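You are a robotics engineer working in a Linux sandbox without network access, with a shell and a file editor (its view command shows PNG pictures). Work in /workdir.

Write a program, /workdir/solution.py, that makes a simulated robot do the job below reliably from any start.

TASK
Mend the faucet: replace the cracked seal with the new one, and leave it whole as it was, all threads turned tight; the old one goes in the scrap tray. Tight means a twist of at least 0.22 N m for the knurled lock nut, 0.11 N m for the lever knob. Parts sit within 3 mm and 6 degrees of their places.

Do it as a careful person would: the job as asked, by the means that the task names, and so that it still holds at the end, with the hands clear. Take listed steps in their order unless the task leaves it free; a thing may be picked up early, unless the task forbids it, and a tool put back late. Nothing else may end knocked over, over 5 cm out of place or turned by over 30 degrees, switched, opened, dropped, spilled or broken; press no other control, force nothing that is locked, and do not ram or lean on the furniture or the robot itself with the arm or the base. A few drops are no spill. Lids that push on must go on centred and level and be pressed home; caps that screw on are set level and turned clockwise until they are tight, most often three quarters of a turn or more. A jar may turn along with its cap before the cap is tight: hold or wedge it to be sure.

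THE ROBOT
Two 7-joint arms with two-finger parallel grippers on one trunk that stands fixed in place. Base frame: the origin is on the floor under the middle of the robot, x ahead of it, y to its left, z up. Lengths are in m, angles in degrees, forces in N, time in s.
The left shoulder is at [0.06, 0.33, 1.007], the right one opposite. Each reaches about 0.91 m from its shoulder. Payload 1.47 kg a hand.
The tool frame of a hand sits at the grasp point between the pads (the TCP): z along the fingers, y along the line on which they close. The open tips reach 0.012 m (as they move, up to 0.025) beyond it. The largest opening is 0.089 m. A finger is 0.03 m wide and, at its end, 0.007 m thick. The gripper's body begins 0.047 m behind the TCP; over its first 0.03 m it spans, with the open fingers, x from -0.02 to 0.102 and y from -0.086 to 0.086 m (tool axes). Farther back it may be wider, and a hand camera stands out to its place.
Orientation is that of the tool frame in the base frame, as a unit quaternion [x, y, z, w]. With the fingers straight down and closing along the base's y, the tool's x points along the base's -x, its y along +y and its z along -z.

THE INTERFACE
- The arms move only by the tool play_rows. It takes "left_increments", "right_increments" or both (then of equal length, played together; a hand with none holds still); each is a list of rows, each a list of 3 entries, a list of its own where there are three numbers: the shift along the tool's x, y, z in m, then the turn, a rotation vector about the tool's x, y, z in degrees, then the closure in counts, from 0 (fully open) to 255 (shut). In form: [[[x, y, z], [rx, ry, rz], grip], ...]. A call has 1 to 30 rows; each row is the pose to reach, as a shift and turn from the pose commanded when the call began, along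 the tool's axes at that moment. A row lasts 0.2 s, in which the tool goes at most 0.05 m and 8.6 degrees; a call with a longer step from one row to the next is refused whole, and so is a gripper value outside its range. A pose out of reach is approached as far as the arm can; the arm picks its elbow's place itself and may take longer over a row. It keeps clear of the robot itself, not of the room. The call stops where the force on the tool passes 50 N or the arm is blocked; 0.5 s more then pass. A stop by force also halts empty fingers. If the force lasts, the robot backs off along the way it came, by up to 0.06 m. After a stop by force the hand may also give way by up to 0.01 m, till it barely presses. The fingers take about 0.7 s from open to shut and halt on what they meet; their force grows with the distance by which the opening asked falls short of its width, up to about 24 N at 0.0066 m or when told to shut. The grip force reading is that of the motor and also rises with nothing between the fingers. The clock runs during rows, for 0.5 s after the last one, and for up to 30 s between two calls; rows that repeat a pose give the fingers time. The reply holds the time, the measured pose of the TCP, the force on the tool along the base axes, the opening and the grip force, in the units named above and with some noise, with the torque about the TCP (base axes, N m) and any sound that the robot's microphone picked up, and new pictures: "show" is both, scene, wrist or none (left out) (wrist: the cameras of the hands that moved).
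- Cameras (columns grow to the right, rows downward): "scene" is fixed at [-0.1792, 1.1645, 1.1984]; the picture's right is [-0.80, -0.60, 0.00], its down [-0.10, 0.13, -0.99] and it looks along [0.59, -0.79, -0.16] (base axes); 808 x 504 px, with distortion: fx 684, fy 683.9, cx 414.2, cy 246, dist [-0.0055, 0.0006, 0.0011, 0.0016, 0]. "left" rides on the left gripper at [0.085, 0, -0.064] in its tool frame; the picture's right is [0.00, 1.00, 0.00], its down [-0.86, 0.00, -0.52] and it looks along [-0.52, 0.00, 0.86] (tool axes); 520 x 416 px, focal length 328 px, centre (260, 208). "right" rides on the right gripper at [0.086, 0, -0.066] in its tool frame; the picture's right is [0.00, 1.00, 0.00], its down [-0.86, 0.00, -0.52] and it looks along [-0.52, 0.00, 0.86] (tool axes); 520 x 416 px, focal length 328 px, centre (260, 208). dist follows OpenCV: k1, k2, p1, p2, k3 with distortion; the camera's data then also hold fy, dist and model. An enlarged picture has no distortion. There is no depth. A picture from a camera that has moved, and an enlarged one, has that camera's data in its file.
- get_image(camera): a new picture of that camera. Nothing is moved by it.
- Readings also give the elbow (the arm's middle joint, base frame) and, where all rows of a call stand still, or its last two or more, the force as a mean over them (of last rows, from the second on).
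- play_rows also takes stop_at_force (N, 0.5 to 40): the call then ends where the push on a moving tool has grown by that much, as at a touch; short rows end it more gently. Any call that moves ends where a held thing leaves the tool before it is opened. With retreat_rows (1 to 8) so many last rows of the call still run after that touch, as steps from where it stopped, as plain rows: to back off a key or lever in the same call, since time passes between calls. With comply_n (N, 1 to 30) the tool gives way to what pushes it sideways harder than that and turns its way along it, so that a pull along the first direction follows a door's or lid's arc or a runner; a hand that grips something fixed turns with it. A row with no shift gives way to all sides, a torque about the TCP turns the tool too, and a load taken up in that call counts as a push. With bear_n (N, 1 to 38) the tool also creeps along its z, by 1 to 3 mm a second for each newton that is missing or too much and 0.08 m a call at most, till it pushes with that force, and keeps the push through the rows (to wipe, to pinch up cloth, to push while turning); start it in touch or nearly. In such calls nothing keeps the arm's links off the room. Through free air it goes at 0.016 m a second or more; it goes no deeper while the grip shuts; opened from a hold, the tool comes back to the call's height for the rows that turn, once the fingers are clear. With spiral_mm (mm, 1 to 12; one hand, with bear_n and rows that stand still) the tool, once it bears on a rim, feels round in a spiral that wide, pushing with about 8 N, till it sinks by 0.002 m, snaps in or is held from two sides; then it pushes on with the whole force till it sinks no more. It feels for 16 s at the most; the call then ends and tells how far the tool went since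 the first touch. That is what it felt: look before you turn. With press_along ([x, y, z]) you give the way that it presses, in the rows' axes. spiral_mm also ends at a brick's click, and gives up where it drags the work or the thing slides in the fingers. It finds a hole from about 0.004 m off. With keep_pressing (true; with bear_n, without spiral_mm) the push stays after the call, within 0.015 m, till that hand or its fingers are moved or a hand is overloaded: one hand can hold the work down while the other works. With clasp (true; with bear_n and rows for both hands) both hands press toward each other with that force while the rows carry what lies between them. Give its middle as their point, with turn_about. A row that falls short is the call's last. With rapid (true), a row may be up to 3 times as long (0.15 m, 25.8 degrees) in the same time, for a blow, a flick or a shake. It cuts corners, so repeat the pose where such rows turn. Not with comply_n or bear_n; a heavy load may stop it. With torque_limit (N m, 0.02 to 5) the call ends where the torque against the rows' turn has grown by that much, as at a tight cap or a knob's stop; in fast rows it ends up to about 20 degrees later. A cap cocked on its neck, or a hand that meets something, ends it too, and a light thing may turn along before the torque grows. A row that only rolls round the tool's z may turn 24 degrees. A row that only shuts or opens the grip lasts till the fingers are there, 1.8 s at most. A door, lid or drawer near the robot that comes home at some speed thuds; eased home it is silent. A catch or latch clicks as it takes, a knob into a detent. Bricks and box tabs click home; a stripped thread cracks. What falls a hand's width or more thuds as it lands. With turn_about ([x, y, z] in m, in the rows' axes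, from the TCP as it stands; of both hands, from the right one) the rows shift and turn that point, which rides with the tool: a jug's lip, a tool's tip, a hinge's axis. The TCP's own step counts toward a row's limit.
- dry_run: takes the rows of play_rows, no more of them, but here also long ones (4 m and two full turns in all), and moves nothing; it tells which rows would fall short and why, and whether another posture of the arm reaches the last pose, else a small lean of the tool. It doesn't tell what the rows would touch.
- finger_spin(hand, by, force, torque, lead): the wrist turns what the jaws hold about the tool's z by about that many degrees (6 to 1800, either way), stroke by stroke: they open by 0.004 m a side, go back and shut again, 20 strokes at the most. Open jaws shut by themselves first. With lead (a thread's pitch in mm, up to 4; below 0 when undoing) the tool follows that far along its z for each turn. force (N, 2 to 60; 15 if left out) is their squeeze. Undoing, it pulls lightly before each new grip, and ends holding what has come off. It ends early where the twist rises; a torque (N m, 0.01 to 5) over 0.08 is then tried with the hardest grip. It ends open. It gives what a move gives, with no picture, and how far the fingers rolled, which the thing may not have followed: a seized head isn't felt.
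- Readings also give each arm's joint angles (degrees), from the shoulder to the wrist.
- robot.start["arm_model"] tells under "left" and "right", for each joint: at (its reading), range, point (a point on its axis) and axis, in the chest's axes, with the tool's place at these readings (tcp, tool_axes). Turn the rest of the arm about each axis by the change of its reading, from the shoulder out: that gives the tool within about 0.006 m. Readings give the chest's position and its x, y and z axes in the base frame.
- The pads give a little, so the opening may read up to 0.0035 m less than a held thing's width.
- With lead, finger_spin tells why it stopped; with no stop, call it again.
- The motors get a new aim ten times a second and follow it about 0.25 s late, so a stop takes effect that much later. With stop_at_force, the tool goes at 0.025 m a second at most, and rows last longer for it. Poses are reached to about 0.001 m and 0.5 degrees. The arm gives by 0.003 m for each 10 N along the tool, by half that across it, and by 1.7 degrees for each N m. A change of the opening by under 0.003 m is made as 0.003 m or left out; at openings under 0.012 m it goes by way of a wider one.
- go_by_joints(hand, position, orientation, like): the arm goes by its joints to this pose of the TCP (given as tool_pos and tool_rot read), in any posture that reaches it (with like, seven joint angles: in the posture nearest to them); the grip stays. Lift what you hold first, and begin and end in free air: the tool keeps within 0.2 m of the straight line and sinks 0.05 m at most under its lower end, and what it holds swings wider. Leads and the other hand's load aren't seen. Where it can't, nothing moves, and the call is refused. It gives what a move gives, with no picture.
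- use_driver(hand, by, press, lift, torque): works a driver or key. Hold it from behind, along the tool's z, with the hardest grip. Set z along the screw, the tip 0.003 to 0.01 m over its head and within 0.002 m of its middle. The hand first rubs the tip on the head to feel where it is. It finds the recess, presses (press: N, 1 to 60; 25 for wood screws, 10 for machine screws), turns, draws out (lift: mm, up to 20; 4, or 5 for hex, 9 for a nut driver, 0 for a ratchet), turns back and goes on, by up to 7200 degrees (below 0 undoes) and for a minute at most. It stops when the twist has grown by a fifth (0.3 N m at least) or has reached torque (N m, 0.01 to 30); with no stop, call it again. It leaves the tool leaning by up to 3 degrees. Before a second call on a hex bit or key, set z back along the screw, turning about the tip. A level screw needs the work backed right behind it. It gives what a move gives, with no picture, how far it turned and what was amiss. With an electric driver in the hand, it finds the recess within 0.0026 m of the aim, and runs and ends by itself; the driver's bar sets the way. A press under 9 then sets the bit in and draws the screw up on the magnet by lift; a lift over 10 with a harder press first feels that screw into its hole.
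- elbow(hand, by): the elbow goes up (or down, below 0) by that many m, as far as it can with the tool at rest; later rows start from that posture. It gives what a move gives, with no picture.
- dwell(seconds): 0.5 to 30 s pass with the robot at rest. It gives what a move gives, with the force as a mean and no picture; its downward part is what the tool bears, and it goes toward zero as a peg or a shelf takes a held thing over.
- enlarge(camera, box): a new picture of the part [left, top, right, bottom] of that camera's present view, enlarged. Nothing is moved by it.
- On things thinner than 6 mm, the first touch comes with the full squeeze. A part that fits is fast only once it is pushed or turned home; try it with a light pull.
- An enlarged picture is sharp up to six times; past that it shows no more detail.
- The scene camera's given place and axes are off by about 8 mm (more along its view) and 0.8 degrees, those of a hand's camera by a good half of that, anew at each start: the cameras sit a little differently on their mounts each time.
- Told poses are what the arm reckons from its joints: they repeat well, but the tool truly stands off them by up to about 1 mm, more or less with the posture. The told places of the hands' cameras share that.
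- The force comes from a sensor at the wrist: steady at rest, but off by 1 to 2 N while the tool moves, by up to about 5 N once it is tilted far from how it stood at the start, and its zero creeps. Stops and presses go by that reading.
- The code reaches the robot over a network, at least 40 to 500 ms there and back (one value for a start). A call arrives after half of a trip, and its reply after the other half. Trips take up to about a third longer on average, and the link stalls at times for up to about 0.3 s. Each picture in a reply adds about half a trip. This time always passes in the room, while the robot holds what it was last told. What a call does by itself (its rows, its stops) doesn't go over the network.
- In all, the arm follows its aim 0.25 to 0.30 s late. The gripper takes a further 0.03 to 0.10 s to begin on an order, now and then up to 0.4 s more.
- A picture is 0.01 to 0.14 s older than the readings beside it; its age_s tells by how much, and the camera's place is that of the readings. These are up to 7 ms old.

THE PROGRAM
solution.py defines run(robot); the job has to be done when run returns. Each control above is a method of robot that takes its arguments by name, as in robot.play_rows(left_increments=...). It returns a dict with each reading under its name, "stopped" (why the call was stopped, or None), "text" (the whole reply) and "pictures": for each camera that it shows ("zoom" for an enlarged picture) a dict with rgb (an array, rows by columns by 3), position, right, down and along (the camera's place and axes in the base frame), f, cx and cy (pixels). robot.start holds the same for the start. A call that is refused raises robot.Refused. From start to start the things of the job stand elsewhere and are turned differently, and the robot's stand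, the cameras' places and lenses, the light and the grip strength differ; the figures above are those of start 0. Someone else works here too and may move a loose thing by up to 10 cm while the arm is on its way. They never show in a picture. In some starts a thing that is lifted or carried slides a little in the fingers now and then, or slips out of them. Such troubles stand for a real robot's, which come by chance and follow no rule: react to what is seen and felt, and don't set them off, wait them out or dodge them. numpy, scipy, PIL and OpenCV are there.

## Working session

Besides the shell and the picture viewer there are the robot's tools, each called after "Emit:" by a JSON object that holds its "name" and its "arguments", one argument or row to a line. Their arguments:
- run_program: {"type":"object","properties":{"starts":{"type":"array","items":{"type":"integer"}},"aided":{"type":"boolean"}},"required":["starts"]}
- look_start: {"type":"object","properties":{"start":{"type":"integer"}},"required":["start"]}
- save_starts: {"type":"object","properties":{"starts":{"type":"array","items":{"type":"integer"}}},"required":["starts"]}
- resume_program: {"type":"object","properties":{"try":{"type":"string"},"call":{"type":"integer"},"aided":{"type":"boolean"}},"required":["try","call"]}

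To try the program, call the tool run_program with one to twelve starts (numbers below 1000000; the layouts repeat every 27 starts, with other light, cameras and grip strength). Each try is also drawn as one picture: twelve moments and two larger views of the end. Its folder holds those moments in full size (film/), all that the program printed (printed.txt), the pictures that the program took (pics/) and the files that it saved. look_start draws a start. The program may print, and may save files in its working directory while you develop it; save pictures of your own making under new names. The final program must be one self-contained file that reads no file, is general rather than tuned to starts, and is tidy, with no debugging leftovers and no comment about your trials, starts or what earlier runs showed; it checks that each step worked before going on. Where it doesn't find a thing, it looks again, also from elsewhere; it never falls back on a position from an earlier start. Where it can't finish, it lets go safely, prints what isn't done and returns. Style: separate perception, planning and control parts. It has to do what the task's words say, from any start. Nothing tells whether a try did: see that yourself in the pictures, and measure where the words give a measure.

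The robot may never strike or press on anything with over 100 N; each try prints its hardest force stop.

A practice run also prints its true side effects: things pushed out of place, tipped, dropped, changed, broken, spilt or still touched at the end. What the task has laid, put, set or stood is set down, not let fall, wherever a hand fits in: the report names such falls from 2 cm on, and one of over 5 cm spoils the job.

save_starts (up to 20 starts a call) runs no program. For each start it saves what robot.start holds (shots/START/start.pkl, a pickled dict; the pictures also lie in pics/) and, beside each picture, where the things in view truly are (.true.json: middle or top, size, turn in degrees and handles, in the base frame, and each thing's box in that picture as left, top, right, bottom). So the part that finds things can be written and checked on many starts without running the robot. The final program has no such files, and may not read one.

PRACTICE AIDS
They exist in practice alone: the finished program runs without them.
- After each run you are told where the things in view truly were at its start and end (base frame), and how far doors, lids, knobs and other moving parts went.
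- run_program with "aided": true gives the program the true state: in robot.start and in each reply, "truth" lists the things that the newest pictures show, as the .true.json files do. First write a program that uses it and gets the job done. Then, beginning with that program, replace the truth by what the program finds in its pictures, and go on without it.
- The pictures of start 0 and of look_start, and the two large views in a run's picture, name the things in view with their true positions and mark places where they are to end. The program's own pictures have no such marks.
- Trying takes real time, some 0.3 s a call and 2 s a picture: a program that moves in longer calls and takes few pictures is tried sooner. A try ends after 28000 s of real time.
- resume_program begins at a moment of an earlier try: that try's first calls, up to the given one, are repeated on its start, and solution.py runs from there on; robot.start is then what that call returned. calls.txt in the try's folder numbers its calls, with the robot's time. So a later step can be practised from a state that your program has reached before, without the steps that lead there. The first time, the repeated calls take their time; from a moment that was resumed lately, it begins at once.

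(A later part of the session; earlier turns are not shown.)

```bash
cd /workdir/dev; cat src/d_planning.py src/e_control.py
```

```text
# =============================================================================
# Planning
# =============================================================================

class Chain:
    """Kinematics of one arm, for many poses at once."""

    def __init__(self, model, chest):
        self.rest = np.array(model["at"], float)
        self.limits = np.array(model["range"], float)
        self.points = chest.to_world(model["point"])
        self.directions = unit(model["axis"]) @ chest.axes.T
        self.tcp = chest.to_world(model["tcp"])
        self.axes = chest.axes @ Rotation.from_matrix(np.array(model["tool_axes"]).T).as_matrix()
        self.shoulder = self.points[0]
        self.sense = np.sign(self.directions[0, 2])

    def forward(self, joints):
        rotation, shift = np.tile(np.eye(3), (len(joints), 1, 1)), np.zeros((len(joints), 3))
        points, directions = [], []
        for i in range(7):
            point, direction = rotation @ self.points[i] + shift, rotation @ self.directions[i]
            step = Rotation.from_rotvec(direction * (joints[:, [i]] - self.rest[i]), degrees=True).as_matrix()
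            rotation, shift = step @ rotation, np.einsum("nij,nj->ni", step, shift - point) + point
            points.append(point)
            directions.append(direction)
        return rotation @ self.tcp + shift, rotation @ self.axes, np.stack(points, 1), np.stack(directions, 1)

    def outward(self, point):
        """Azimuth of a point as seen from the shoulder."""
        return azimuth(point - self.shoulder)

    def unwound(self, pose):
        """The pose's angles, with the yaw counted the way the wrist can turn to it."""
        angles, outward = tool_angles(pose.axes), self.outward(pose.origin)
        angles[0] = outward + wrap(angles[0] - outward)
        return angles

    def line(self, begin, end, shares):
        """Poses on the straight way from one pose to another."""
        first, last = self.unwound(begin), self.unwound(end)
        return [Pose(begin.origin + share * (end.origin - begin.origin), tool_axes(*(first + share * (last - first))))
                for share in shares]

    def solve(self, poses):
        """Elbow-up joint angles for each pose, and how many degrees each keeps from trouble (below 0: no use)."""
        origins, axes = np.array([p.origin for p in poses]), np.array([p.axes for p in poses])
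        joints = np.array([[self.sense * self.outward(p.origin), 30, 0, 80, 0, 70,
                            self.sense * (self.outward(p.origin) - self.unwound(p)[0])] for p in poses])
        weights = np.array([1, 1, 0.02, 1, 1, 1, 1])
        for _ in range(40):
            tcp, now, points, directions = self.forward(joints)
            error = np.c_[origins - tcp, 0.3 * Rotation.from_matrix(axes @ now.transpose(0, 2, 1)).as_rotvec()]
            jacobian = np.concatenate([np.cross(directions, tcp[:, None] - points), 0.3 * directions], 2)
            jacobian = jacobian.transpose(0, 2, 1) * weights
            pull = np.linalg.solve(jacobian @ jacobian.transpose(0, 2, 1) + 2e-4 * np.eye(6), error[..., None])
            step = np.degrees(np.einsum("nji,nj->ni", jacobian, pull[..., 0])) * weights
            joints += step * np.minimum(1, 20 / (np.abs(step).max(1, keepdims=True) + 1e-9))
        margin = np.minimum(joints - self.limits[:, 0], self.limits[:, 1] - joints).min(1) - 15
        margin = np.min([margin, joints[:, 5] - 20, joints[:, 3] - 29], axis=0)
        return joints, np.where(np.linalg.norm(error, axis=1) < 5e-4, margin, -99.0)


@dataclass
class Bench:
    """What is known of the work place. `foot` is the point of the table under the faucet's post."""
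    foot: np.ndarray
    table: TableMap
    yaw: float = 0.0
    lever_yaw: float = 0.0
    spout_yaw: float = 0.0
    peg: np.ndarray = None
    tray: Pose = None
    places: dict = field(default_factory=dict)

    def on_post(self, height, yaw=0.0):
        return upright(self.foot + UP * height, yaw)

    def seat(self, part):
        return self.on_post(part.seat, {LEVER: self.lever_yaw, SPOUT: self.spout_yaw}.get(part, 0.0))

    def blocks(self, skip=None):
        """What the hand has to keep off: rows of x, y, yaw, half length, half width, rounding and top."""
        faucet = upright(self.foot, self.yaw)
        boxes = [(faucet, 0, 0, 0.075, 0.055, 0, SLAB_TOP), (faucet, 0, 0, 0, 0, 0.019, POST_TOP),
                 (faucet, 0.052, 0, 0.017, 0.078, 0, 0.036), (faucet, -0.052, 0, 0.017, 0.078, 0, 0.036)]
        if self.peg is not None:
            peg = upright(self.peg, self.yaw)
            boxes += [(peg, 0, 0, 0.035, 0.035, 0, PEG_FOOT), (peg, 0, 0, 0, 0, 0.018, PEG_TOP)]
        if self.tray is not None and skip != "tray":
            boxes.append((self.tray, 0, 0, 0.048, 0.048, 0.003, TRAY_RIM))
        for part, pose in self.places.items():
            if part is not skip:
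                boxes.append((pose, 0, 0, 0, 0, part.shape.radius, part.shape.height))
                if part is LEVER:
                    boxes.append((pose, 0.05, 0, 0.033, 0.009, 0, 0.023))
                if part is SPOUT:
                    boxes += [(pose, d, 0, 0.01, 0, 0.012, tube_point(d)[2] + 0.015) for d in np.arange(0.04, 0.19, 0.028)]
        return np.array([[*pose.to_world([x, y, 0])[:2], pose.yaw, length, width, rounding, pose.origin[2] + top]
                         for pose, x, y, length, width, rounding, top in boxes])


def clearance(balls, blocks):
    """For each set of balls (x, y, z, radius), the least distance from the blocks."""
    offset = balls[..., None, :2] - blocks[:, :2]
    along = heading(blocks[:, 2])
    local = np.stack([(offset * along[:, :2]).sum(-1), offset[..., 1] * along[:, 0] - offset[..., 0] * along[:, 1]], -1)
    beside = np.linalg.norm(np.maximum(np.abs(local) - blocks[:, 3:5], 0), axis=-1) - blocks[:, 5]
    above = balls[..., None, 2] - blocks[:, 6]
    distance = np.hypot(np.maximum(beside, 0), np.maximum(above, 0)) + np.minimum(np.maximum(beside, above), 0)
    return (distance - balls[..., None, 3]).min((-1, -2))


def finger_balls(opening):
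    tip = tip_reach(opening)
    return np.array([(x, side * (opening / 2 + out), tip - back, radius) for side in (-1, 1) for x in (-0.011, 0, 0.011)
                     for back, out, radius in ((0.004, 0.004, 0.004), (0.012, 0.005, 0.005), (0.024, 0.007, 0.007),
                                               (0.038, 0.008, 0.009), (0.054, 0.013, 0.011))])


def body_balls(opening):
    balls = [(0, side * (0.052 + opening / 4), -0.066, 0.013) for side in (-1, 1)]
    balls += [(0, y, -0.067, 0.02) for y in (-0.035, 0, 0.035)]
    balls += [(x, y, -0.071, 0.02) for x in (0.05, 0.084) for y in (-0.012, 0.012)]
    balls += [(-0.005, y, -0.11, 0.042) for y in (-0.02, 0.02)]
    return np.array(balls + [(0, 0, z, 0.052) for z in (-0.16, -0.2, -0.25)])


def part_balls(part):
    """Balls around a part, in its own frame."""
    balls = [(0, 0, part.shape.height / 2, part.shape.radius + 0.002)]
    if part is LEVER:
        balls += [(x, 0, 0.012, 0.014) for x in (0.035, 0.055, 0.073)]
    if part is SPOUT:
        balls += [(*tube_point(d), 0.014) for d in np.arange(0.04, 0.18, 0.025)] + [(0.18, 0, 0.08, 0.022)]
    return np.array(balls)


def placed(balls, poses):
    return np.array([np.c_[pose.to_world(balls[:, :3]), balls[:, 3]] for pose in poses])


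def grip_pose(part, origin, yaw, tilt=0.0, lift=None):
    """The tool pose in which the pads hold a level part from its sides, their lowest corner `lift` over its underside."""
    axes, slope = tool_axes(yaw, tilt), np.tan(np.radians(max(tilt, 1e-3)))
    behind = np.clip(0.002 * (1 / slope - slope), -0.012, PAD_HALF_WIDTH)
    corner = origin + UP * (part.grab if lift is None else lift) - behind * heading(yaw)
    return Pose(corner - axes @ [-PAD_HALF_WIDTH, 0, tip_reach(part.width)], axes)


SPOUT_HELD = tool_pose(tube_point(0.070), 180, 26).inverse()
STEEP = 65


@dataclass
class Hold:
    """A part in the jaws: its pose in the tool frame, and how the picture showed it when it was taken."""
    part: Part
    pose: Pose
    width: float
    seen: Fit = None

    def tool_at(self, pose):
        return pose * self.pose.inverse()


class Planner:
    """Chooses poses and ways for one arm."""

    def __init__(self, chain, camera, bench):
        self.chain, self.camera, self.bench = chain, camera, bench

    def gaps(self, poses, opening, skip=None, hold=None):
        """How far the hand, and what it holds, stays from the things on the bench in each pose."""
        blocks, body = self.bench.blocks(skip), placed(body_balls(opening), poses)
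        gaps = np.min([clearance(placed(finger_balls(opening), poses), blocks), clearance(body, blocks) - 0.004,
                       (body[..., 2] - body[..., 3]).min(1) - self.bench.foot[2]], axis=0)
        if hold is not None:
            gaps = np.minimum(gaps, clearance(placed(part_balls(hold.part), [p * hold.pose for p in poses]), blocks))
        return gaps

    def choose(self, poses, costs, gaps=None, rises=(0.0, 0.08), wanted=0.02):
        """The index of the best pose that the arm reaches, also when raised by each of the rises; or None."""
        costs = np.array(costs, float) + [abs(wrap(p.yaw - self.chain.outward(p.origin))) / 150 for p in poses]
        if gaps is not None:
            costs += np.where(gaps > 0.001, 4 * np.maximum(0, 1 - gaps / wanted) ** 2, np.inf)
        order = [i for i in np.argsort(costs) if np.isfinite(costs[i])]
        for first in range(0, len(order), 80):
            batch = order[first:first + 80]
            joints, margins = self.chain.solve([poses[i].shifted(UP * rise) for i in batch for rise in rises])
            margins = margins.reshape(len(batch), -1).min(1)
            folded = joints[:, 1].reshape(len(batch), -1).min(1) < 4
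            total = np.where(margins > 0, costs[batch] + np.maximum(0, 1 - margins / 12) + 0.7 * folded, np.inf)
            if np.isfinite(total.min()):
                return batch[total.argmin()]
        return None

    def _overhang(self, poses):
        """1 where the camera, low over the table, would hang over something that is not known to be bare."""
        return np.array([self.bench.table.room_at(p.to_world([0.1, 0, -0.05])) == 0 for p in poses], float)

    def _yaws(self, point, step=15):
        return self.chain.outward(point) + np.arange(-135, 136, step)

    def viewpoint(self, point, distance):
        """A pose from which the camera looks down on the point from about that far."""
        options = [(self.camera.tool_for(point, distance + more, yaw, tilt), abs(tilt - 31) / 10 + more * 15)
                   for yaw in self._yaws(point, 30) for tilt in (15, 31, 45, 60) for more in (0, 0.04, 0.08, 0.14)]
        poses, costs = zip(*options)
        best = self.choose(poses, costs, self.gaps(poses, FULL_OPENING) - 0.015, rises=(0.0,))
        return None if best is None else poses[best]

    def grasp(self, part, pose, opening):
        """The tool pose in which to take a lying part, upright if the arm reaches that; or None."""
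        yaws = [pose.yaw, pose.yaw + 180] if part is LEVER else self._yaws(pose.origin)
        options = [(grip_pose(part, pose.origin, yaw, tilt), (2 + tilt / 8) * (tilt > 0) + 0.6 * (yaw == pose.yaw + 180))
                   for yaw in yaws for tilt in (0, 8, 16, 25, 35, 45)]
        poses, costs = zip(*options)
        best = self.choose(poses, costs + 0.5 * self._overhang(poses), self.gaps(poses, opening, part), wanted=0.012)
        return None if best is None else poses[best]

    def parking(self, hold, keep_off=()):
        """A level pose on a bare place of the table for the held part, from where it can be taken upright."""
        bench, part = self.bench, hold.part
        spots = bench.table.points[::4, ::4].reshape(-1, 3)
        reach = np.linalg.norm((spots - self.chain.shoulder)[:, :2], axis=1)
        spots = spots[(bench.table.room_at(spots) > part.shape.radius + 0.012) & (reach > 0.42) & (reach < 0.66)]
        balls = part_balls(part)
        turns = range(-105, 106, 15) if part is LEVER else (-60, -30, 0, 30, 60)
        around = clearance(placed(balls[:1], [Pose(spot) for spot in spots]) * [1, 1, 0, 1], bench.blocks(part))
        costs = 3 * np.maximum(0, 1 - around / 0.05) + 3 * np.maximum(0, 1 - bench.table.room_at(spots) / 0.07) \
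            + 6 * np.linalg.norm(spots - bench.foot, axis=1) + [sum(span(s, p) < 0.05 for p in keep_off) * 9 for s in spots]
        poses, tools, totals = [], [], []
        for i in np.argsort(costs)[:60]:
            for angle in turns:
                tool = tool_pose(spots[i], self.chain.outward(spots[i]) + angle, tool_angles(hold.pose.axes.T)[1])
                pose = upright(spots[i], (tool * hold.pose).yaw)
                if np.all(bench.table.room_at(pose.to_world(balls[:, :3])) > balls[:, 3] + 0.008):
                    poses.append(pose)
                    tools.append(hold.tool_at(pose))
                    totals.append(costs[i])
        if not poses:
            return None
        gaps = np.minimum(self.gaps(tools, part.width + 0.02, part),
                          clearance(placed(balls, poses) * [1, 1, 0, 1], bench.blocks(part)) - 0.01)
        best = self.choose(tools, totals + 0.5 * self._overhang(tools), gaps, wanted=0.025)
        return None if best is None else poses[best]

    def peg_pose(self):
        """How the spout is to sit on its peg: in the arm's reach, and out of the way."""
        bench = self.bench
        poses = [upright(bench.peg + UP * PEG_FOOT, bench.spout_yaw + angle) for angle in range(-90, 91, 10)]
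        tools = [pose * SPOUT_HELD.inverse() for pose in poses]
        tubes = placed(part_balls(SPOUT)[2:], poses)
        loose = np.array([[*pose.origin[:2], 0, 0, 0, 0.09, 9] for pose in bench.places.values()
                          if span(pose.origin, bench.foot) > 0.03] + [[*bench.foot[:2], 0, 0, 0, 0.1, 9]])
        costs = [abs(wrap(pose.yaw - bench.spout_yaw)) / 45 for pose in poses] + 60 * np.maximum(0, -clearance(tubes, loose))
        gaps = np.minimum(self.gaps(tools, 0.04, SPOUT), clearance(tubes, bench.blocks(SPOUT)))
        best = self.choose(tools, costs, gaps, rises=(0.0, 0.2))
        return None if best is None else poses[best]

    def steep_yaw(self):
        """The side from which the steeply tilted hand gets at the seal's seat."""
        seat = self.bench.seat(OLD_SEAL).origin
        yaws = self._yaws(seat, 10)
        poses = [grip_pose(OLD_SEAL, seat, yaw, STEEP) for yaw in yaws]
        costs = [abs(abs(yaw - self.chain.outward(seat)) - 60) / 20 - 0.3 * np.sign(self.chain.outward(seat) - yaw)
                 * self.chain.sense for yaw in yaws]
        gaps = clearance(placed(body_balls(0.06)[-5:], poses), self.bench.blocks(OLD_SEAL))
        best = self.choose(poses, costs, gaps, rises=(0.0, 0.08, 0.17))
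        return None if best is None else yaws[best]

    def over_tray(self, held):
        """The tool pose in which the held seal lies on the middle of the tray's floor."""
        middle = self.bench.tray.origin + UP * (TRAY_FLOOR + 0.006)
        options = [(Pose(middle - tool_axes(yaw, tilt) @ held, tool_axes(yaw, tilt)), abs(tilt - 25) / 15)
                   for yaw in self._yaws(middle, 10) for tilt in (5, 15, 25, 33, 40, 46)]
        poses, costs = zip(*options)
        best = self.choose(poses, costs + 0.5 * self._overhang(poses), self.gaps(poses, 0.056, "tray"))
        return None if best is None else poses[best]

    def route(self, begin, end, opening, hold=None):
        """Poses by way of which the hand goes up, across and down, as low as the things on the bench allow."""
        low = max(begin.origin[2], end.origin[2], self.bench.foot[2] + 0.09)
        best, widest = None, -np.inf
        for pull in (0.0, 0.06, 0.12):
            for z in np.arange(low, max(low, self.bench.foot[2] + 0.31) + 0.001, 0.015):
                corners = [Pose(at_height(pose.origin - pull * heading(self.chain.outward(pose.origin)), z), pose.axes)
                           for pose in (begin, end)]
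                way = self.chain.line(*corners, np.linspace(0, 1, 19))
                ramps = [self.chain.line(pose, corner, (0.35, 0.7)) for pose, corner in zip((begin, end), corners)]
                gap = self.gaps(way + (sum(ramps, []) if pull else []), opening, hold and hold.part, hold).min()
                if gap > widest + 0.003 and self.chain.solve(way[::3])[1].min() > -3:
                    best, widest = corners, gap
                    if gap > 0.015:
                        return [*best, end]
            if widest > 0.004:
                break
        return None if best is None or widest < -0.002 else [*best, end]


# =============================================================================
# Control
# =============================================================================

class Arm:
    """One arm. It keeps track of the commanded pose, so that goals can be given in the base frame."""

    MAX_ROWS = 30

    def __init__(self, robot, side):
        self.robot, self.side = robot, side
        start = robot.start
        chest = Pose(start["chest position"], np.array(start["chest axes"]).T)
        self.chain = Chain(start["arm_model"][side], chest)
        self.grip = 0
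        self._read(start)
        self._resync()
        self.camera = HandCamera(start["pictures"][side], self.pose)

    def _read(self, reply):
        def get(name):
            return reply[f"{self.side}_{name}"]
        self.pose = Pose(get("tool_pos"), Rotation.from_quat(get("tool_rot")).as_matrix())
        self.force, self.torque = np.array(get("force")), np.array(get("torque"))
        self.width, self.joints = get("gripper_width"), np.array(get("joint angles"))
        self.stop_reason = reply["stopped"] or ""
        return reply

    def _resync(self):
        self.aim, self.doubt = self.pose, 1.0

    def _blend(self, distance):
        """Corrects the tracked command by the reading; `doubt` is its variance in units of the reading's."""
        self.doubt += 0.02 + (distance / 0.1) ** 2
        gain = self.doubt / (self.doubt + 1)
        miss = np.r_[self.pose.origin - self.aim.origin,
                     Rotation.from_matrix(self.pose.axes @ self.aim.axes.T).as_rotvec(degrees=True)]
        if np.linalg.norm(miss[:3]) > 0.002 or np.linalg.norm(miss[3:]) > 1.5:
            self._resync()
        else:
            self.aim, self.doubt = self.aim.nudged(gain * miss), gain

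    def play(self, path, free=False, **options):
        """Plays poses as rows. Returns whether the move was stopped. `free`: the hand touches nothing."""
        for first in range(0, len(path), self.MAX_ROWS):
            chunk, home = path[first:first + self.MAX_ROWS], self.aim.inverse()
            rows = [[step.origin.tolist(), Rotation.from_matrix(step.axes).as_rotvec(degrees=True).tolist(), self.grip]
                    for step in (home * pose for pose in chunk)]
            self._read(self.robot.play_rows(**{f"{self.side}_increments": rows}, **options))
            if self.stop_reason:
                self._resync()
                return True
            distance, self.aim = np.linalg.norm(rows[-1][0]), chunk[-1]
            if free:
                self._blend(distance)
        return False

    def _rows_needed(self, goal, step, turn_step):
        angles = np.abs(self.chain.unwound(goal) - self.chain.unwound(self.aim))
        return max(np.linalg.norm(goal.origin - self.aim.origin) / step, np.linalg.norm(angles) / turn_step, 1)

    def move(self, goal, step=0.04):
        """Goes to the goal through free air, starting and ending gently."""
        for _ in range(8):
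            if self._rows_needed(goal, 3e-4, 0.25) <= 1:
                return
            count = int(np.ceil(1.5 * self._rows_needed(goal, step, 8))) + 1
            part = min(1.0, 0.97 * self.MAX_ROWS / count) if count > self.MAX_ROWS else 1.0
            count = min(count, self.MAX_ROWS)
            ramp = np.arange(1, count + 1) / count
            stopped = self.play(self.chain.line(self.aim, goal, part * ramp ** 2 * (3 - 2 * ramp)), free=True)
            if stopped and "left the tool" not in self.stop_reason:
                raise Failure(f"the arm was stopped on its way ({self.stop_reason})")
        if self._rows_needed(goal, 0.003, 2) > 1:
            raise Failure("the arm does not reach its goal")

    def feel(self, goal, force, step=0.002):
        """Goes slowly toward the goal until the push grows by `force`. Returns whether it was stopped."""
        count = int(np.ceil(self._rows_needed(goal, step, 3)))
        return self.play(self.chain.line(self.aim, goal, np.arange(1, count + 1) / count), stop_at_force=force)

    def feel_along(self, shift, force, step=0.002):
        return self.feel(self.aim.shifted(np.array(shift, float)), force, step)

    def slide_to(self, origin):
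        """Goes straight to the place without turning."""
        count = int(span(origin, self.aim.origin) / 0.03) + 3
        self.play([self.aim.shifted((origin - self.aim.origin) * i / count) for i in range(1, count + 1)], free=True)

    def rise_to(self, z):
        if self.aim.origin[2] < z - 0.002:
            self.move(Pose(at_height(self.aim.origin, z), self.aim.axes))

    def roll(self, angle, rise=0.0, step=15, **options):
        """Rolls about the tool's z (clockwise from above when it points down) while it rises."""
        count = int(np.ceil(abs(angle) / step))
        return self.play([Pose(self.aim.origin + UP * rise * i / count, self.aim.axes @ turn("z", angle * i / count))
                          for i in range(1, count + 1)], **options)

    def jaws(self, opening):
        self.grip = int(np.clip(round(255 * (1 - opening / FULL_OPENING)), 0, 255))
        self.play([self.aim] * 2)

    def rest(self, seconds=0.5):
        self._read(self.robot.dwell(seconds=seconds))

    def swing_to(self, goal):
        """Goes to the goal by its joints, ending in the elbow-up posture."""
        joints, _ = self.chain.solve([goal])
        self._read(self.robot.go_by_joints(hand=self.side, position=goal.origin.tolist(), like=joints[0].tolist(),
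                                           orientation=Rotation.from_matrix(goal.axes).as_quat().tolist()))
        self._resync()

    def spin(self, angle, lead, torque):
        """Screws on what the jaws hold. Returns how far the fingers rolled."""
        reply = self._read(self.robot.finger_spin(hand=self.side, by=angle, lead=lead * 1000, torque=torque))
        self._resync()
        return abs(reply["fingers rolled"])

    def look(self):
        return self.camera.view(self.robot.get_image(camera=self.side)["pictures"][self.side], self.width)

    def look_at(self, point, radius):
        """An enlarged picture of what lies within `radius` of the point."""
        box = self.camera.box_around(self.pose, point, radius)
        if box is None:
            return self.look()
        return self.camera.view(self.robot.enlarge(camera=self.side, box=box)["pictures"]["zoom"], self.width)
```

```bash
cd /workdir/dev; head -c 29000 src/f_job.py
```

```text
# =============================================================================
# The job
# =============================================================================

def need(value, complaint):
    if value is None:
        raise Failure(complaint)
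    return value


def search_pattern(step, rings=2):
    """Level offsets: none, then rings of growing size."""
    return [np.zeros(3)] + [ring * step * heading(angle) for ring in range(1, rings + 1)
                            for angle in (0, 180, 90, 270, 45, 225, 135, 315)[:4 * ring]]


class Survey:
    """Finds the faucet, calibrates the working hand's camera on it, and maps the bench."""

    def __init__(self, robot):
        self.robot = robot
        self.arms = [Arm(robot, side) for side in ("left", "right")]

    def slab(self):
        """Where the speckled slab is, from where it shows in several pictures."""
        sightings, first = [], [arm.pose for arm in self.arms]
        views = [arm.camera.view(self.robot.start["pictures"][arm.side], arm.width) for arm in self.arms]
        for shift in ((0.06, 0.1, 0), (0.1, -0.1, 0), (0.12, 0, -0.06), None):
            sightings += [(view.pose.origin, view.ray(pixel)) for view in views if (pixel := slab_pixel(view)) is not None]
            for i, one in enumerate(sightings):
                for other in sightings[:i]:
                    point, miss = meeting_point(*np.array([one, other]).transpose(1, 0, 2))
                    if one[1] @ other[1] < 0.985 and miss < 0.02 and 0.2 < (point - one[0]) @ one[1] < 1.2:
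                        return point
            if shift is not None:
                for arm, pose in zip(self.arms, first):
                    arm.slide_to(pose.origin + shift)
                views = [arm.look() for arm in self.arms]
        raise Failure("the faucet is not to be seen")

    def run(self):
        slab = self.slab()
        arm, idle = sorted(self.arms, key=lambda one: span(one.chain.shoulder, slab))
        side = np.sign(idle.chain.shoulder[1])
        idle.swing_to(tool_pose(idle.chain.shoulder + [0.36, 0.25 * side, 0.12], 35 * side))
        outward = arm.chain.outward(slab)
        arm.swing_to(arm.camera.tool_for(slab, 0.45, outward, 31))
        overview = arm.look()
        slab = overview.on_level(need(slab_pixel(overview), "the faucet's slab is not to be seen from above"), slab[2])
        dot = self.calibrate(arm, slab + UP * (DOT_LEVEL - SLAB_TOP), outward)
        foot = dot - UP * DOT_LEVEL
        return arm, self.map(arm, Bench(foot, TableMap(foot)), outward)

    def calibrate(self, arm, dot, outward):
        """Looks at the knob's red dot from all sides and touches it. Returns where it is."""
        sightings = []
        for aside, tilt in (((0, 0.08, 0), 31), ((-0.02, -0.08, 0), 22), ((-0.06, 0, 0), 40), ((0.02, 0, 0), 31)):
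            if len(sightings) < 2:
                arm.move(arm.camera.tool_for(dot + turn("z", outward) @ aside, 0.25, outward, tilt))
                view = arm.look_at(dot, 0.06)
                if (pixel := sight_dot(view, dot, 0.05)) is not None:
                    sightings.append((view, pixel))
        if len(sightings) < 2:
            raise Failure("the knob's red dot is not to be seen")
        dot, miss = meeting_point(np.array([view.pose.origin for view, _ in sightings]),
                                  np.array([view.ray(pixel) for view, pixel in sightings]))
        if miss > 0.004:
            raise Failure("the views of the knob do not agree")
        for angle, height in ((-130, 0.04), (-45, 0.015), (45, 0.04), (130, 0.015), (90, 0.04), (0, 0.02), (-90, 0.04)):
            if len(sightings) < 6:
                arm.move(tool_pose(dot + UP * max(height, 0.04), outward + angle))
                arm.move(tool_pose(dot + UP * height, outward + angle))
                view = arm.look_at(dot, 0.025)
                if (pixel := sight_dot(view, dot, 0.018)) is not None:
                    sightings.append((view, pixel))
                arm.rise_to(dot[2] + 0.04)
        if len(sightings) < 5:
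            raise Failure("the knob's red dot is not to be seen from near")
        dot, _ = calibrate(arm.camera, sightings, dot)
        arm.move(tool_pose(dot + UP * 0.04, outward))
        arm.jaws(0)
        if not arm.feel_along(-UP * 0.028, 2, 0.001):
            raise Failure("the knob is not felt where it is seen")
        top = arm.pose.origin[2] - tip_reach(0)
        arm.rise_to(top + 0.042)
        arm.jaws(FULL_OPENING)
        dot, misfit = calibrate(arm.camera, sightings, dot, top + 0.0003)
        if misfit > 2:
            raise Failure("the hand's camera cannot be calibrated")
        return dot

    def map(self, arm, bench, outward):
        foot = bench.foot
        arm.move(arm.camera.tool_for(foot, 0.46, outward, 31))
        view = arm.look()
        view.wood = arm.camera.wood = table_tint(view, foot)
        faucet = fit_yaw(view, FAUCET, Pose(foot), 180)
        spout = fit_yaw(view, TUBE, bench.on_post(SPOUT.seat), 180)
        lever = fit_yaw(view, HANDLE, bench.on_post(LEVER.seat, faucet.pose.yaw), 8)
        trace('yaws', faucet.pose.yaw, faucet.score, spout.pose.yaw, spout.score, lever.pose.yaw, lever.score, view.wood)
        if min(faucet.score, spout.score, lever.score) < 0.15:
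            raise Failure("it cannot be made out how the faucet is turned")
        bench.yaw, bench.spout_yaw, bench.lever_yaw = faucet.pose.yaw, spout.pose.yaw, lever.pose.yaw
        bench.peg = faucet.pose.to_world(PEG_FROM_FAUCET)
        bench.places = {part: bench.seat(part) for part in (KNOB, LEVER, DOME, NUT, GLIDE, SPOUT)}
        planner, views = Planner(arm.chain, arm.camera, bench), [view]
        for angle in (-110, 120):
            pose = planner.viewpoint(foot + 0.15 * heading(outward + angle), 0.46)
            if pose is not None:
                arm.move(pose)
                views.append(arm.look())
        for view in views:
            bench.table.add(view)
            bench.tray = bench.tray or find_tray(view, foot[2])
            if NEW_SEAL not in bench.places:
                if seal := find_lying(view, NEW_SEAL, Pose(view.on_level(view.centre, foot[2])), 0.24):
                    bench.places[NEW_SEAL] = seal
        return bench


class Hand:
    """Finds, takes, carries and sets down things on the bench with one arm."""

    def __init__(self, arm, bench):
        self.arm, self.bench = arm, bench
        self.planner = Planner(arm.chain, arm.camera, bench)
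        self.hold = None

    def go(self, goal):
        """Goes to the goal over the things on the bench."""
        opening = self.hold.width if self.hold else max(self.arm.width, 0.03)
        for pose in need(self.planner.route(self.arm.aim, goal, opening, self.hold), "there is no free way for the hand"):
            self.arm.move(pose, step=0.03 if self.hold else 0.045)
        trace('at', self.arm.pose.origin, tool_angles(self.arm.pose.axes).round(1), self.arm.joints)

    def look_down_at(self, point, distance=0.33):
        pose = self.planner.viewpoint(point, distance)
        if pose is None:
            return None
        self.go(pose)
        return self.arm.look()

    def _lookouts(self, near):
        """Points of the table to search around: where a thing was, then all around the faucet."""
        foot = self.bench.foot
        ring = [foot + 0.2 * heading(self.arm.chain.outward(foot) + angle) for angle in (-110, 180, 110, -55, 55)]
        near = [at_height(near, foot[2])] if near is not None else []
        return near + sorted(ring, key=lambda point: span(point, (near or [foot])[0]))

    def find(self, part, near=None):
        """Searches the bench for a part that lies flat, and notes its place."""
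        bench = self.bench
        bench.places.pop(part, None)
        self.arm.jaws(FULL_OPENING)
        for point in self._lookouts(near):
            if view := self.look_down_at(point):
                pose = find_lying(view, part, Pose(point), 0.16)
                if pose and all(span(pose.origin, other.origin) > 0.015 for other in bench.places.values()):
                    bench.places[part] = pose
                    return pose
        raise Failure(f"the {part.name} is not to be found")

    def find_tray(self):
        bench = self.bench
        for point in self._lookouts(bench.tray and bench.tray.origin):
            if (view := self.look_down_at(point, 0.36)) and (tray := find_tray(view, bench.foot[2])):
                bench.tray = tray
                return tray
        raise Failure("the scrap tray is not to be found")

    def _shape_held(self):
        return SQUEEZED_SEAL if self.hold.part.rubber and self.hold.width < 0.045 else self.hold.part.shape

    def measure(self, reach, swing):
        """How the held part sits in the jaws now."""
        part, pose = self.hold.part, self.hold.pose
        middle = (self.arm.pose * pose).to_world([0, 0, part.shape.height * 0.6])
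        view = self.arm.look_at(middle, max(part.shape.radius, 0.02) + reach + 0.006)
        fit = fit_held(view, self._shape_held(), pose, reach, swing, np.zeros(3) if part is SPOUT else None,
                       [(POST, Pose(self.bench.foot))])
        change = pose.inverse() * fit.pose
        trace('held', part.name, fit.pose.origin, 'change', change.origin * 1000, Rotation.from_matrix(change.axes).as_rotvec(degrees=True).round(1), fit.score, 'world', self.arm.pose * fit.pose)
        return fit

    def close_on(self, part, pose):
        """Shuts the jaws on the part at that pose. Returns whether they hold it."""
        soft = part.rubber and span(pose.origin, self.bench.foot) > 0.02
        self.arm.jaws(SOFT_GRIP if soft else 0)
        trace('grip', part.name, self.arm.width, self.arm.force)
        if not soft and not -0.004 < self.arm.width - part.width < 0.002:
            return False
        self.hold = Hold(part, self.arm.pose.inverse() * pose, self.arm.width)
        self.bench.places.pop(part, None)
        return True

    def release(self, opening=None):
        self.arm.jaws(opening or self.hold.part.width + 0.012)
        self.hold = None

    def has_dropped(self):
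        return self.arm.width < self.hold.width - 0.008

    def is_steady(self):
        """Whether the held part still sits as it did when it was taken."""
        if self.has_dropped():
            return False
        before, now = self.hold.seen, self.measure(0.004, 5)
        change = before.pose.inverse() * now.pose
        loose = 3 if self.hold.part.rubber else 1
        return now.score > max(0.15, 0.5 * before.score) and np.linalg.norm(change.origin) < 0.0016 * loose \
            and change.lean < 3.5 * loose

    def take(self, part):
        """Takes a lying part off the table and lifts it a little. Returns whether it is held."""
        arm, bench, opening = self.arm, self.bench, part.width + 0.013
        pose = bench.places.get(part) or self.find(part)
        for attempt in range(6):
            grasp = need(self.planner.grasp(part, pose, opening), f"the hand cannot get at the {part.name}")
            arm.jaws(opening + 0.01)
            self.go(grasp.shifted(UP * 0.06))
            seen = find_lying(arm.look_at(pose.origin + UP * 0.005, 0.075 if part is LEVER else 0.05), part, pose, 0.018)
            if seen and span(seen.origin, pose.origin) < 0.006 and (part is not LEVER or abs(wrap(seen.yaw - pose.yaw)) < 6):
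                break
            pose = bench.places[part] = seen or self.find(part, pose.origin)
        else:
            raise Failure(f"the {part.name} does not stay where it is seen")
        yaw, tilt, _ = tool_angles(grasp.axes)
        grasp = grip_pose(part, seen.origin, yaw + wrap(seen.yaw - pose.yaw) * (part is LEVER), tilt)
        bench.places[part] = seen
        arm.jaws(opening)
        arm.move(grasp.shifted(UP * (part.shape.height + 0.003)))
        growth = (tip_reach(SOFT_GRIP if part.rubber else part.width) - tip_reach(opening)) * np.cos(np.radians(tilt))
        touching = grasp.origin[2] - part.grab - (tip_reach(part.width) - tip_reach(opening)) * np.cos(np.radians(tilt))
        arm.feel(Pose(at_height(grasp.origin, touching - 0.004), grasp.axes), 2.5, 0.002)
        error = arm.pose.origin[2] - touching
        trace('table touch', error * 1000)
        if abs(error) < 0.003:
            arm.move(Pose(at_height(grasp.origin, arm.pose.origin[2] + growth + part.grab), grasp.axes))
            lying = Pose(seen.origin + UP * error, seen.axes)
            if self.close_on(part, lying):
                self.hold.pose.origin[1] = 0.0
                self.hold.seen = self.measure(0.004, 5)
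                arm.rise_to(arm.aim.origin[2] + 0.05)
                return True
        arm.jaws(opening)
        arm.rise_to(grasp.origin[2] + 0.06)
        return False

    def set_down(self, steady=True):
        """Sets the held part on a bare place of the table, or notes where it fell."""
        arm, bench, hold = self.arm, self.bench, self.hold
        part, tried = hold.part, []
        while not self.has_dropped():
            if len(tried) == 6:
                raise Failure(f"there is no free place for the {part.name}")
            place = need(self.planner.parking(hold, tried), f"there is no free place for the {part.name}")
            tried.append(place.origin)
            goal = hold.tool_at(place)
            self.go(goal.shifted(UP * 0.075))
            view = arm.look()
            balls = part_balls(part) * [1, 1, 1, 1]
            bench.table.revise(view, place.origin, 0.045, [(Shape(ring_section(0, 34, 34)), (view.tool * hold.pose).shifted(-UP * 0.006))])
            trace('park', part.name, place, bench.table.room_at(place.origin))
            if part is not LEVER and bench.table.room_at(place.origin) < balls[0, 3] + 0.004:
                continue
            arm.move(goal.shifted(UP * 0.032))
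            if not self.has_dropped():
                arm.feel(goal.shifted(-UP * 0.03), 2.5, 0.003)
                trace('down', (arm.pose.origin - goal.origin) * 1000)
            break
        fell_at = (arm.pose * hold.pose).origin
        self.release(part.width + 0.016)
        arm.rise_to(bench.foot[2] + 0.085)
        guess = upright(at_height(fell_at, bench.foot[2]), (arm.pose * hold.pose).yaw)
        pose = find_lying(arm.look_at(guess.origin, 0.075 if part is LEVER else 0.06), part, guess, 0.028)
        bench.places[part] = pose or self.find(part, fell_at)

    def fetch(self, part, over_post):
        """Brings a lying part over the post, held upright and steady; `over_post` is its pose there."""
        for _ in range(8):
            if not self.take(part):
                continue
            if tool_angles(self.arm.aim.axes)[1] < 3 and self.is_steady():
                held_yaw = wrap((self.arm.aim * self.hold.pose).yaw - self.arm.aim.yaw)
                pose = over_post if part is LEVER else upright(over_post.origin, over_post.yaw + held_yaw)
                self.go(self.hold.tool_at(pose))
                if self.is_steady():
                    return pose
            self.set_down()
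        raise Failure(f"the {part.name} cannot be brought to the faucet")


class Repair:
    """The steps of the repair."""

    def __init__(self, arm, bench):
        self.arm, self.bench = arm, bench
        self.hand = Hand(arm, bench)
        self.planner = self.hand.planner
        self.outward = arm.chain.outward(bench.foot)
        self.clear = bench.foot[2] + POST_TOP + 0.012

    def steps(self):
        taken_off = (KNOB, LEVER, DOME, NUT, GLIDE)
        steps = [(f"take off the {part.name}", self.take_off, part) for part in taken_off]
        steps += [("set the spout and its top seal on the peg", self.park_spout),
                  ("put the cracked seal in the scrap tray", self.scrap_old_seal),
                  ("fit the new seal", self.fit_new_seal),
                  ("put back the spout and its top seal", self.return_spout)]
        return steps + [(f"put back the {part.name}", self.put_back, part) for part in reversed(taken_off)]

    # ---- looking at the faucet

    def sight_post(self):
        """Where the bare post stands for the hand in its present posture."""
        foot = self.bench.foot
        fit = fit_shape(self.arm.look_at(foot + UP * 0.17, 0.035), POST, Pose(foot), level_slides(0.003))
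        trace('post', (fit.pose.origin - foot) * 1000, fit.score)
        return fit.pose.origin if fit.score > 0.15 else foot

    def height_on_post(self, part, low, high):
        """How far over its seat the part is seen on the post, or None."""
        seat = self.bench.seat(part)
        middle = seat.shifted(UP * (low + high) / 2)
        view = self.arm.look_at(middle.origin + UP * part.shape.height, 0.03 + (high - low) / 2)
        bodies = [(POST, Pose(self.bench.foot))] * (part is not KNOB)
        fit = fit_shape(view, part.shape, middle, [slide(UP * (high - low) / 2), *level_slides(0.0012)], bodies,
                        accept=lambda pose: has_colour(view, part, pose, bodies))
        trace('on post', part.name, (fit.pose.origin - seat.origin) * 1000, fit.score, getattr(view, 'colour', None))
        return fit.pose.origin[2] - seat.origin[2] if fit.score > 0.17 else None

    def over_post(self, yaw=None):
        """Takes the empty hand up over the post."""
        self.arm.rise_to(self.clear + 0.035)
        self.hand.go(tool_pose(at_height(self.bench.foot, self.clear + 0.04), self.outward if yaw is None else yaw))

    # ---- taking apart

    def lever_side(self):
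        """The hand's yaw for the lever: along its handle, whichever way the wrist does better."""
        yaw = self.bench.lever_yaw
        return yaw if abs(wrap(yaw - self.outward)) < 135 else yaw + 180

    def unscrew(self, part, opening):
        """Undoes the part stroke by stroke until a light pull lifts it. Returns whether it is held."""
        arm, seat = self.arm, self.bench.seat(part)
        for stroke in range(26):
            pose = seat.shifted(UP * min(stroke, 14) * part.pitch / 2)
            arm.move(grip_pose(part, pose.origin, self.outward - 90))
            if not self.hand.close_on(part, pose):
                return False
            arm.roll(-180, part.pitch / 2)
            if not arm.feel_along(UP * 0.005, 6, 0.001):
                trace('free after', stroke + 1)
                return not self.hand.has_dropped()
            self.hand.release(opening)
        raise Failure(f"the {part.name} does not come off its thread")

    def take_off(self, part):
        arm, hand, bench, opening = self.arm, self.hand, self.bench, part.width + 0.013
        for _ in range(4):
            yaw = self.lever_side() if part is LEVER else self.outward - 90 * bool(part.pitch)
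            seat = bench.seat(part)
            arm.jaws(opening)
            self.over_post(yaw)
            arm.move(grip_pose(part, seat.origin, yaw).shifted(UP * (part.shape.height + 0.003)))
            if arm.feel(grip_pose(part, seat.origin, yaw), 8, 0.004):
                raise Failure(f"something is in the way of the fingers at the {part.name}")
            if self.unscrew(part, opening) if part.pitch else hand.close_on(part, seat):
                hand.hold.seen = hand.measure(0.004, 5)
                rise = self.clear - (arm.aim * hand.hold.pose).origin[2]
                if not arm.feel_along(UP * rise, 10, 0.005) and not hand.has_dropped():
                    hand.is_steady()
                    hand.set_down()
                    return
            hand.release(opening) if hand.hold else arm.jaws(opening)
            self.over_post()
            if self.height_on_post(part, -0.002, 0.012) is None:
                hand.find(part, bench.foot)
                return
        raise Failure(f"the {part.name} does not come off")

    # ---- the spout

    def grip_spout(self, guess):
        """Takes the spout by its tube where it stands on the post or the peg. Returns whether it is held."""
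        arm, hand = self.arm, self.hand
        arm.jaws(0.045)
        hand.go((guess * SPOUT_HELD.inverse()).shifted(UP * 0.07))
        bodies = [(POST, Pose(self.bench.foot))]
        view = arm.look()
        fit = fit_yaw(view, TUBE, guess, 25, bodies)
        fit = fit_shape(view, SPOUT.shape, fit.pose, [*level_slides(0.003), slide(UP * 0.012), swivel(UP * 1.5)], bodies)
        trace('spout', fit.pose, fit.score)
        if fit.score < 0.2:
            raise Failure("the spout is not to be seen where it was left")
        pose = upright(at_height(fit.pose.origin, guess.origin[2]), fit.pose.yaw)
        if fit.pose.origin[2] > guess.origin[2] + 0.004:
            pose = fit.pose
        grasp = pose * SPOUT_HELD.inverse()
        arm.move(grasp.shifted(UP * 0.04))
        if arm.feel(grasp, 5, 0.004) or not hand.close_on(SPOUT, pose):
            arm.jaws(0.045)
            return False
        hand.hold.pose = SPOUT_HELD
        return True

    def remeasure_spout(self, reach=0.006, swing=6):
        """Updates how the spout sits in the jaws; it swings between the pads at the lightest knock."""
        hand = self.hand
        if hand.has_dropped():
            raise Failure("the spout has slipped out of the fingers")
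        fit = hand.measure(reach, swing)
        if fit.score < 0.3:
            fit = max(fit, hand.measure(0.03, 15), key=lambda one: one.score)
        if fit.score < 0.2:
            raise Failure("it cannot be made out how the spout sits in the fingers")
        hand.hold.pose = fit.pose

    def lift_spout(self, top):
        """Draws the held spout off the post or peg whose top is at that height."""
        arm, hand = self.arm, self.hand
        for _ in range(5):
            self.remeasure_spout()
            pose = arm.aim * hand.hold.pose
            if pose.origin[2] > top + 0.008:
                return
            level = upright(pose.origin, pose.yaw)
            if pose.lean > 2.5:
                arm.feel(hand.hold.tool_at(level), 6, 0.002)
            arm.feel_along(UP * (top + 0.016 - pose.origin[2]), 12, 0.004)
        raise Failure("the spout does not come off")

    def lower_spout(self, seat, entry):
        """Lowers the held spout to its seat; `entry` is the height at which its bore becomes a close fit."""
        arm, hand = self.arm, self.hand
        side = heading(seat.yaw)
        offsets = iter([turn("z", seat.yaw) @ offset for offset in search_pattern(0.0007)] * 2)

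        def tool_for(z, offset):
            leaning = seat.nudged(swivel(0.5 * np.cross(side, UP)))
            return hand.hold.tool_at(Pose(at_height(seat.origin + offset, z), leaning.axes))

        offset = next(offsets)
        for _ in range(24):
            self.remeasure_spout()
            z = (arm.pose * hand.hold.pose).origin[2]
            trace('lower spout', z, offset * 1000, arm.force)
            if z < seat.origin[2] + 0.002:
                return
            if z > entry + 0.008:
                arm.move(tool_for(z, offset))
                arm.feel(tool_for(entry + 0.004, offset), 3, 0.004)
            elif z > entry - 0.006:
                arm.move(tool_for(entry + 0.003, offset))
                if arm.feel(tool_for(entry - 0.009, offset), 3, 0.001):
                    arm.rise_to(arm.aim.origin[2] + 0.004)
                    offset = next(offsets)
            else:
                arm.feel(tool_for(z + 0.002, offset), 6, 0.001)
                arm.feel(tool_for(seat.origin[2] - 0.003, offset), 3, 0.0023)
        raise Failure("the spout does not go down to its seat")

    def carry_spout(self, seat, top, entry):
        """Carries the held spout to the seat, lowers it there and lets go."""
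        arm, hand = self.arm, self.hand
        hand.go(hand.hold.tool_at(Pose(at_height(seat.origin, top + 0.02), seat.axes)))
        self.lower_spout(seat, entry)
        hand.release(0.045)
        self.bench.places[SPOUT] = seat
        arm.rise_to(arm.aim.origin[2] + 0.07)

    def park_spout(self):
        arm, hand, bench = self.arm, self.hand, self.bench
        seat = need(self.planner.peg_pose(), "the spout cannot be set on its peg")
        hand.go((seat * SPOUT_HELD.inverse()).shifted(UP * 0.07))
        fit = fit_shape(arm.look_at(bench.peg + UP * 0.05, 0.055), PEG, upright(bench.peg, bench.yaw),
                        [*level_slides(0.02)], contrast=0.06)
        trace('peg', fit.pose, fit.score)
        if fit.score < 0.2:
            raise Failure("the peg is not to be seen")
        bench.peg = fit.pose.origin
        seat = upright(bench.peg + UP * PEG_FOOT, seat.yaw)
        if not any(self.grip_spout(bench.seat(SPOUT)) for _ in range(3)):
            raise Failure("the spout cannot be gripped")
        self.lift_spout(bench.foot[2] + POST_TOP)
        self.carry_spout(seat, bench.foot[2] + PEG_TOP, bench.foot[2] + PEG_TOP - 0.002)

    def return_spout(self):
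        arm, hand, bench = self.arm, self.hand, self.bench
        seat = bench.on_post(SPOUT.seat, bench.spout_yaw + 3)
        hand.go((seat * SPOUT_HELD.inverse()).shifted(UP * 0.095))
        seat = upright(self.sight_post() + UP * SPOUT.seat, seat.yaw)
        if not any(self.grip_spout(bench.places[SPOUT]) for _ in range(3)):
            raise Failure("the spout cannot be gripped")
        self.lift_spout(bench.foot[2] + PEG_TOP)
        self.carry_spout(seat, bench.foot[2] + POST_TOP, bench.foot[2] + SHOULDER - 0.001)

    def spout_error(self):
        """By how much the spout is turned from how it was found."""
        bench = self.bench
        self.hand.go(self.arm.camera.tool_for(bench.foot, 0.42, self.outward, 31))
        fit = fit_yaw(self.arm.look(), TUBE, bench.seat(SPOUT), 40)
        trace('spout yaw', fit.pose.yaw, fit.score)
        if fit.score < 0.2:
            raise Failure("the spout is not to be seen")
        return wrap(fit.pose.yaw - bench.spout_yaw)

    def swivel_spout(self, error, wanted):
        arm, bench = self.arm, self.bench
        held = tool_pose(tube_point(0.1), 180, 22).inverse()
        grasps = [bench.on_post(SPOUT.seat, bench.spout_yaw + angle) * held.inverse()
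                  for angle in np.linspace(error, wanted, 2 + int(abs(error - wanted)))]
        arm.jaws(0.045)
        self.hand.go(grasps[0].shifted(UP * 0.05))
        if not arm.feel(grasps[0], 5, 0.004):
            arm.jaws(0)
            arm.play(grasps[1:], stop_at_force=8)
        arm.jaws(0.045)
        arm.rise_to(arm.aim.origin[2] + 0.07)

    # ---- the seals

    def steep_approach(self, yaw):
        """Brings the steeply tilted, open hand over the post. Returns where the post stands for it."""
        above = grip_pose(OLD_SEAL, self.bench.foot + UP * 0.2, yaw, STEEP).shifted(UP * 0.03)
        self.hand.go(tool_pose(above.origin, yaw, 30))
        self.arm.move(above)
        self.arm.move(above.shifted(-UP * 0.07))
        return self.sight_post()

    def cock_on_shoulder(self, push):
        """Lets the held ring, which is around the thread, hang aslant on the post's shoulder."""
        arm = self.arm
        arm.feel_along(push * 0.007, 2.5, 0.001)
        trace('side', arm.pose.origin, arm.stop_reason[:20])
        arm.feel_along(-UP * 0.012, 2, 0.001)
        trace('shoulder', arm.pose.origin, arm.stop_reason[:20])
        self.hand.release(0.062)

    def lift_old_seal(self, yaw):
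        """Lifts the cracked seal off the post. Returns whether the jaws hold it."""
        arm, hand, forward = self.arm, self.hand, heading(yaw)
        arm.jaws(0.062)
        foot = self.steep_approach(yaw)
        seat = Pose(foot + UP * OLD_SEAL.seat)
        grasp = grip_pose(OLD_SEAL, seat.origin, yaw, STEEP, lift=-0.002)
        arm.move(grasp.shifted(UP * 0.02))
        arm.feel(grasp, 4, 0.002)
        trace('at old seal', (arm.pose.origin - grasp.origin) * 1000, arm.joints)
        if not hand.close_on(OLD_SEAL, seat):
            arm.jaws(0.062)
            arm.rise_to(self.clear + 0.02)
            return False
        arm.feel_along(UP * 0.081, 10, 0.005)
        self.cock_on_shoulder(-forward)
        cocked = foot - 0.0015 * forward + UP * (SHOULDER - 0.003)
        axes = tool_axes(yaw, 42)
        arm.feel(Pose(cocked - axes @ [0.003, 0, 0.003], axes), 8, 0.004)
        if not hand.close_on(OLD_SEAL, Pose(cocked)):
            arm.jaws(0.062)
            arm.rise_to(self.clear + 0.03)
            return False
        arm.feel_along(0.002 * forward + UP * 0.012, 10, 0.002)
        arm.move(arm.aim.shifted(UP * 0.1), step=0.015)
        trace('old seal up', arm.width)
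        hand.hold.width = arm.width
        hand.hold.pose = Pose([0.003, 0, 0.016], tool_axes(0, 25).T)
        if arm.width < 0.012:
            hand.release(0.062)
        return hand.hold is not None

    def scrap_old_seal(self):
        arm, hand, bench = self.arm, self.hand, self.bench
        yaw = need(self.planner.steep_yaw(), "the hand cannot get at the cracked seal")
        hand.find_tray()
        if not any(self.lift_old_seal(yaw) for 
```

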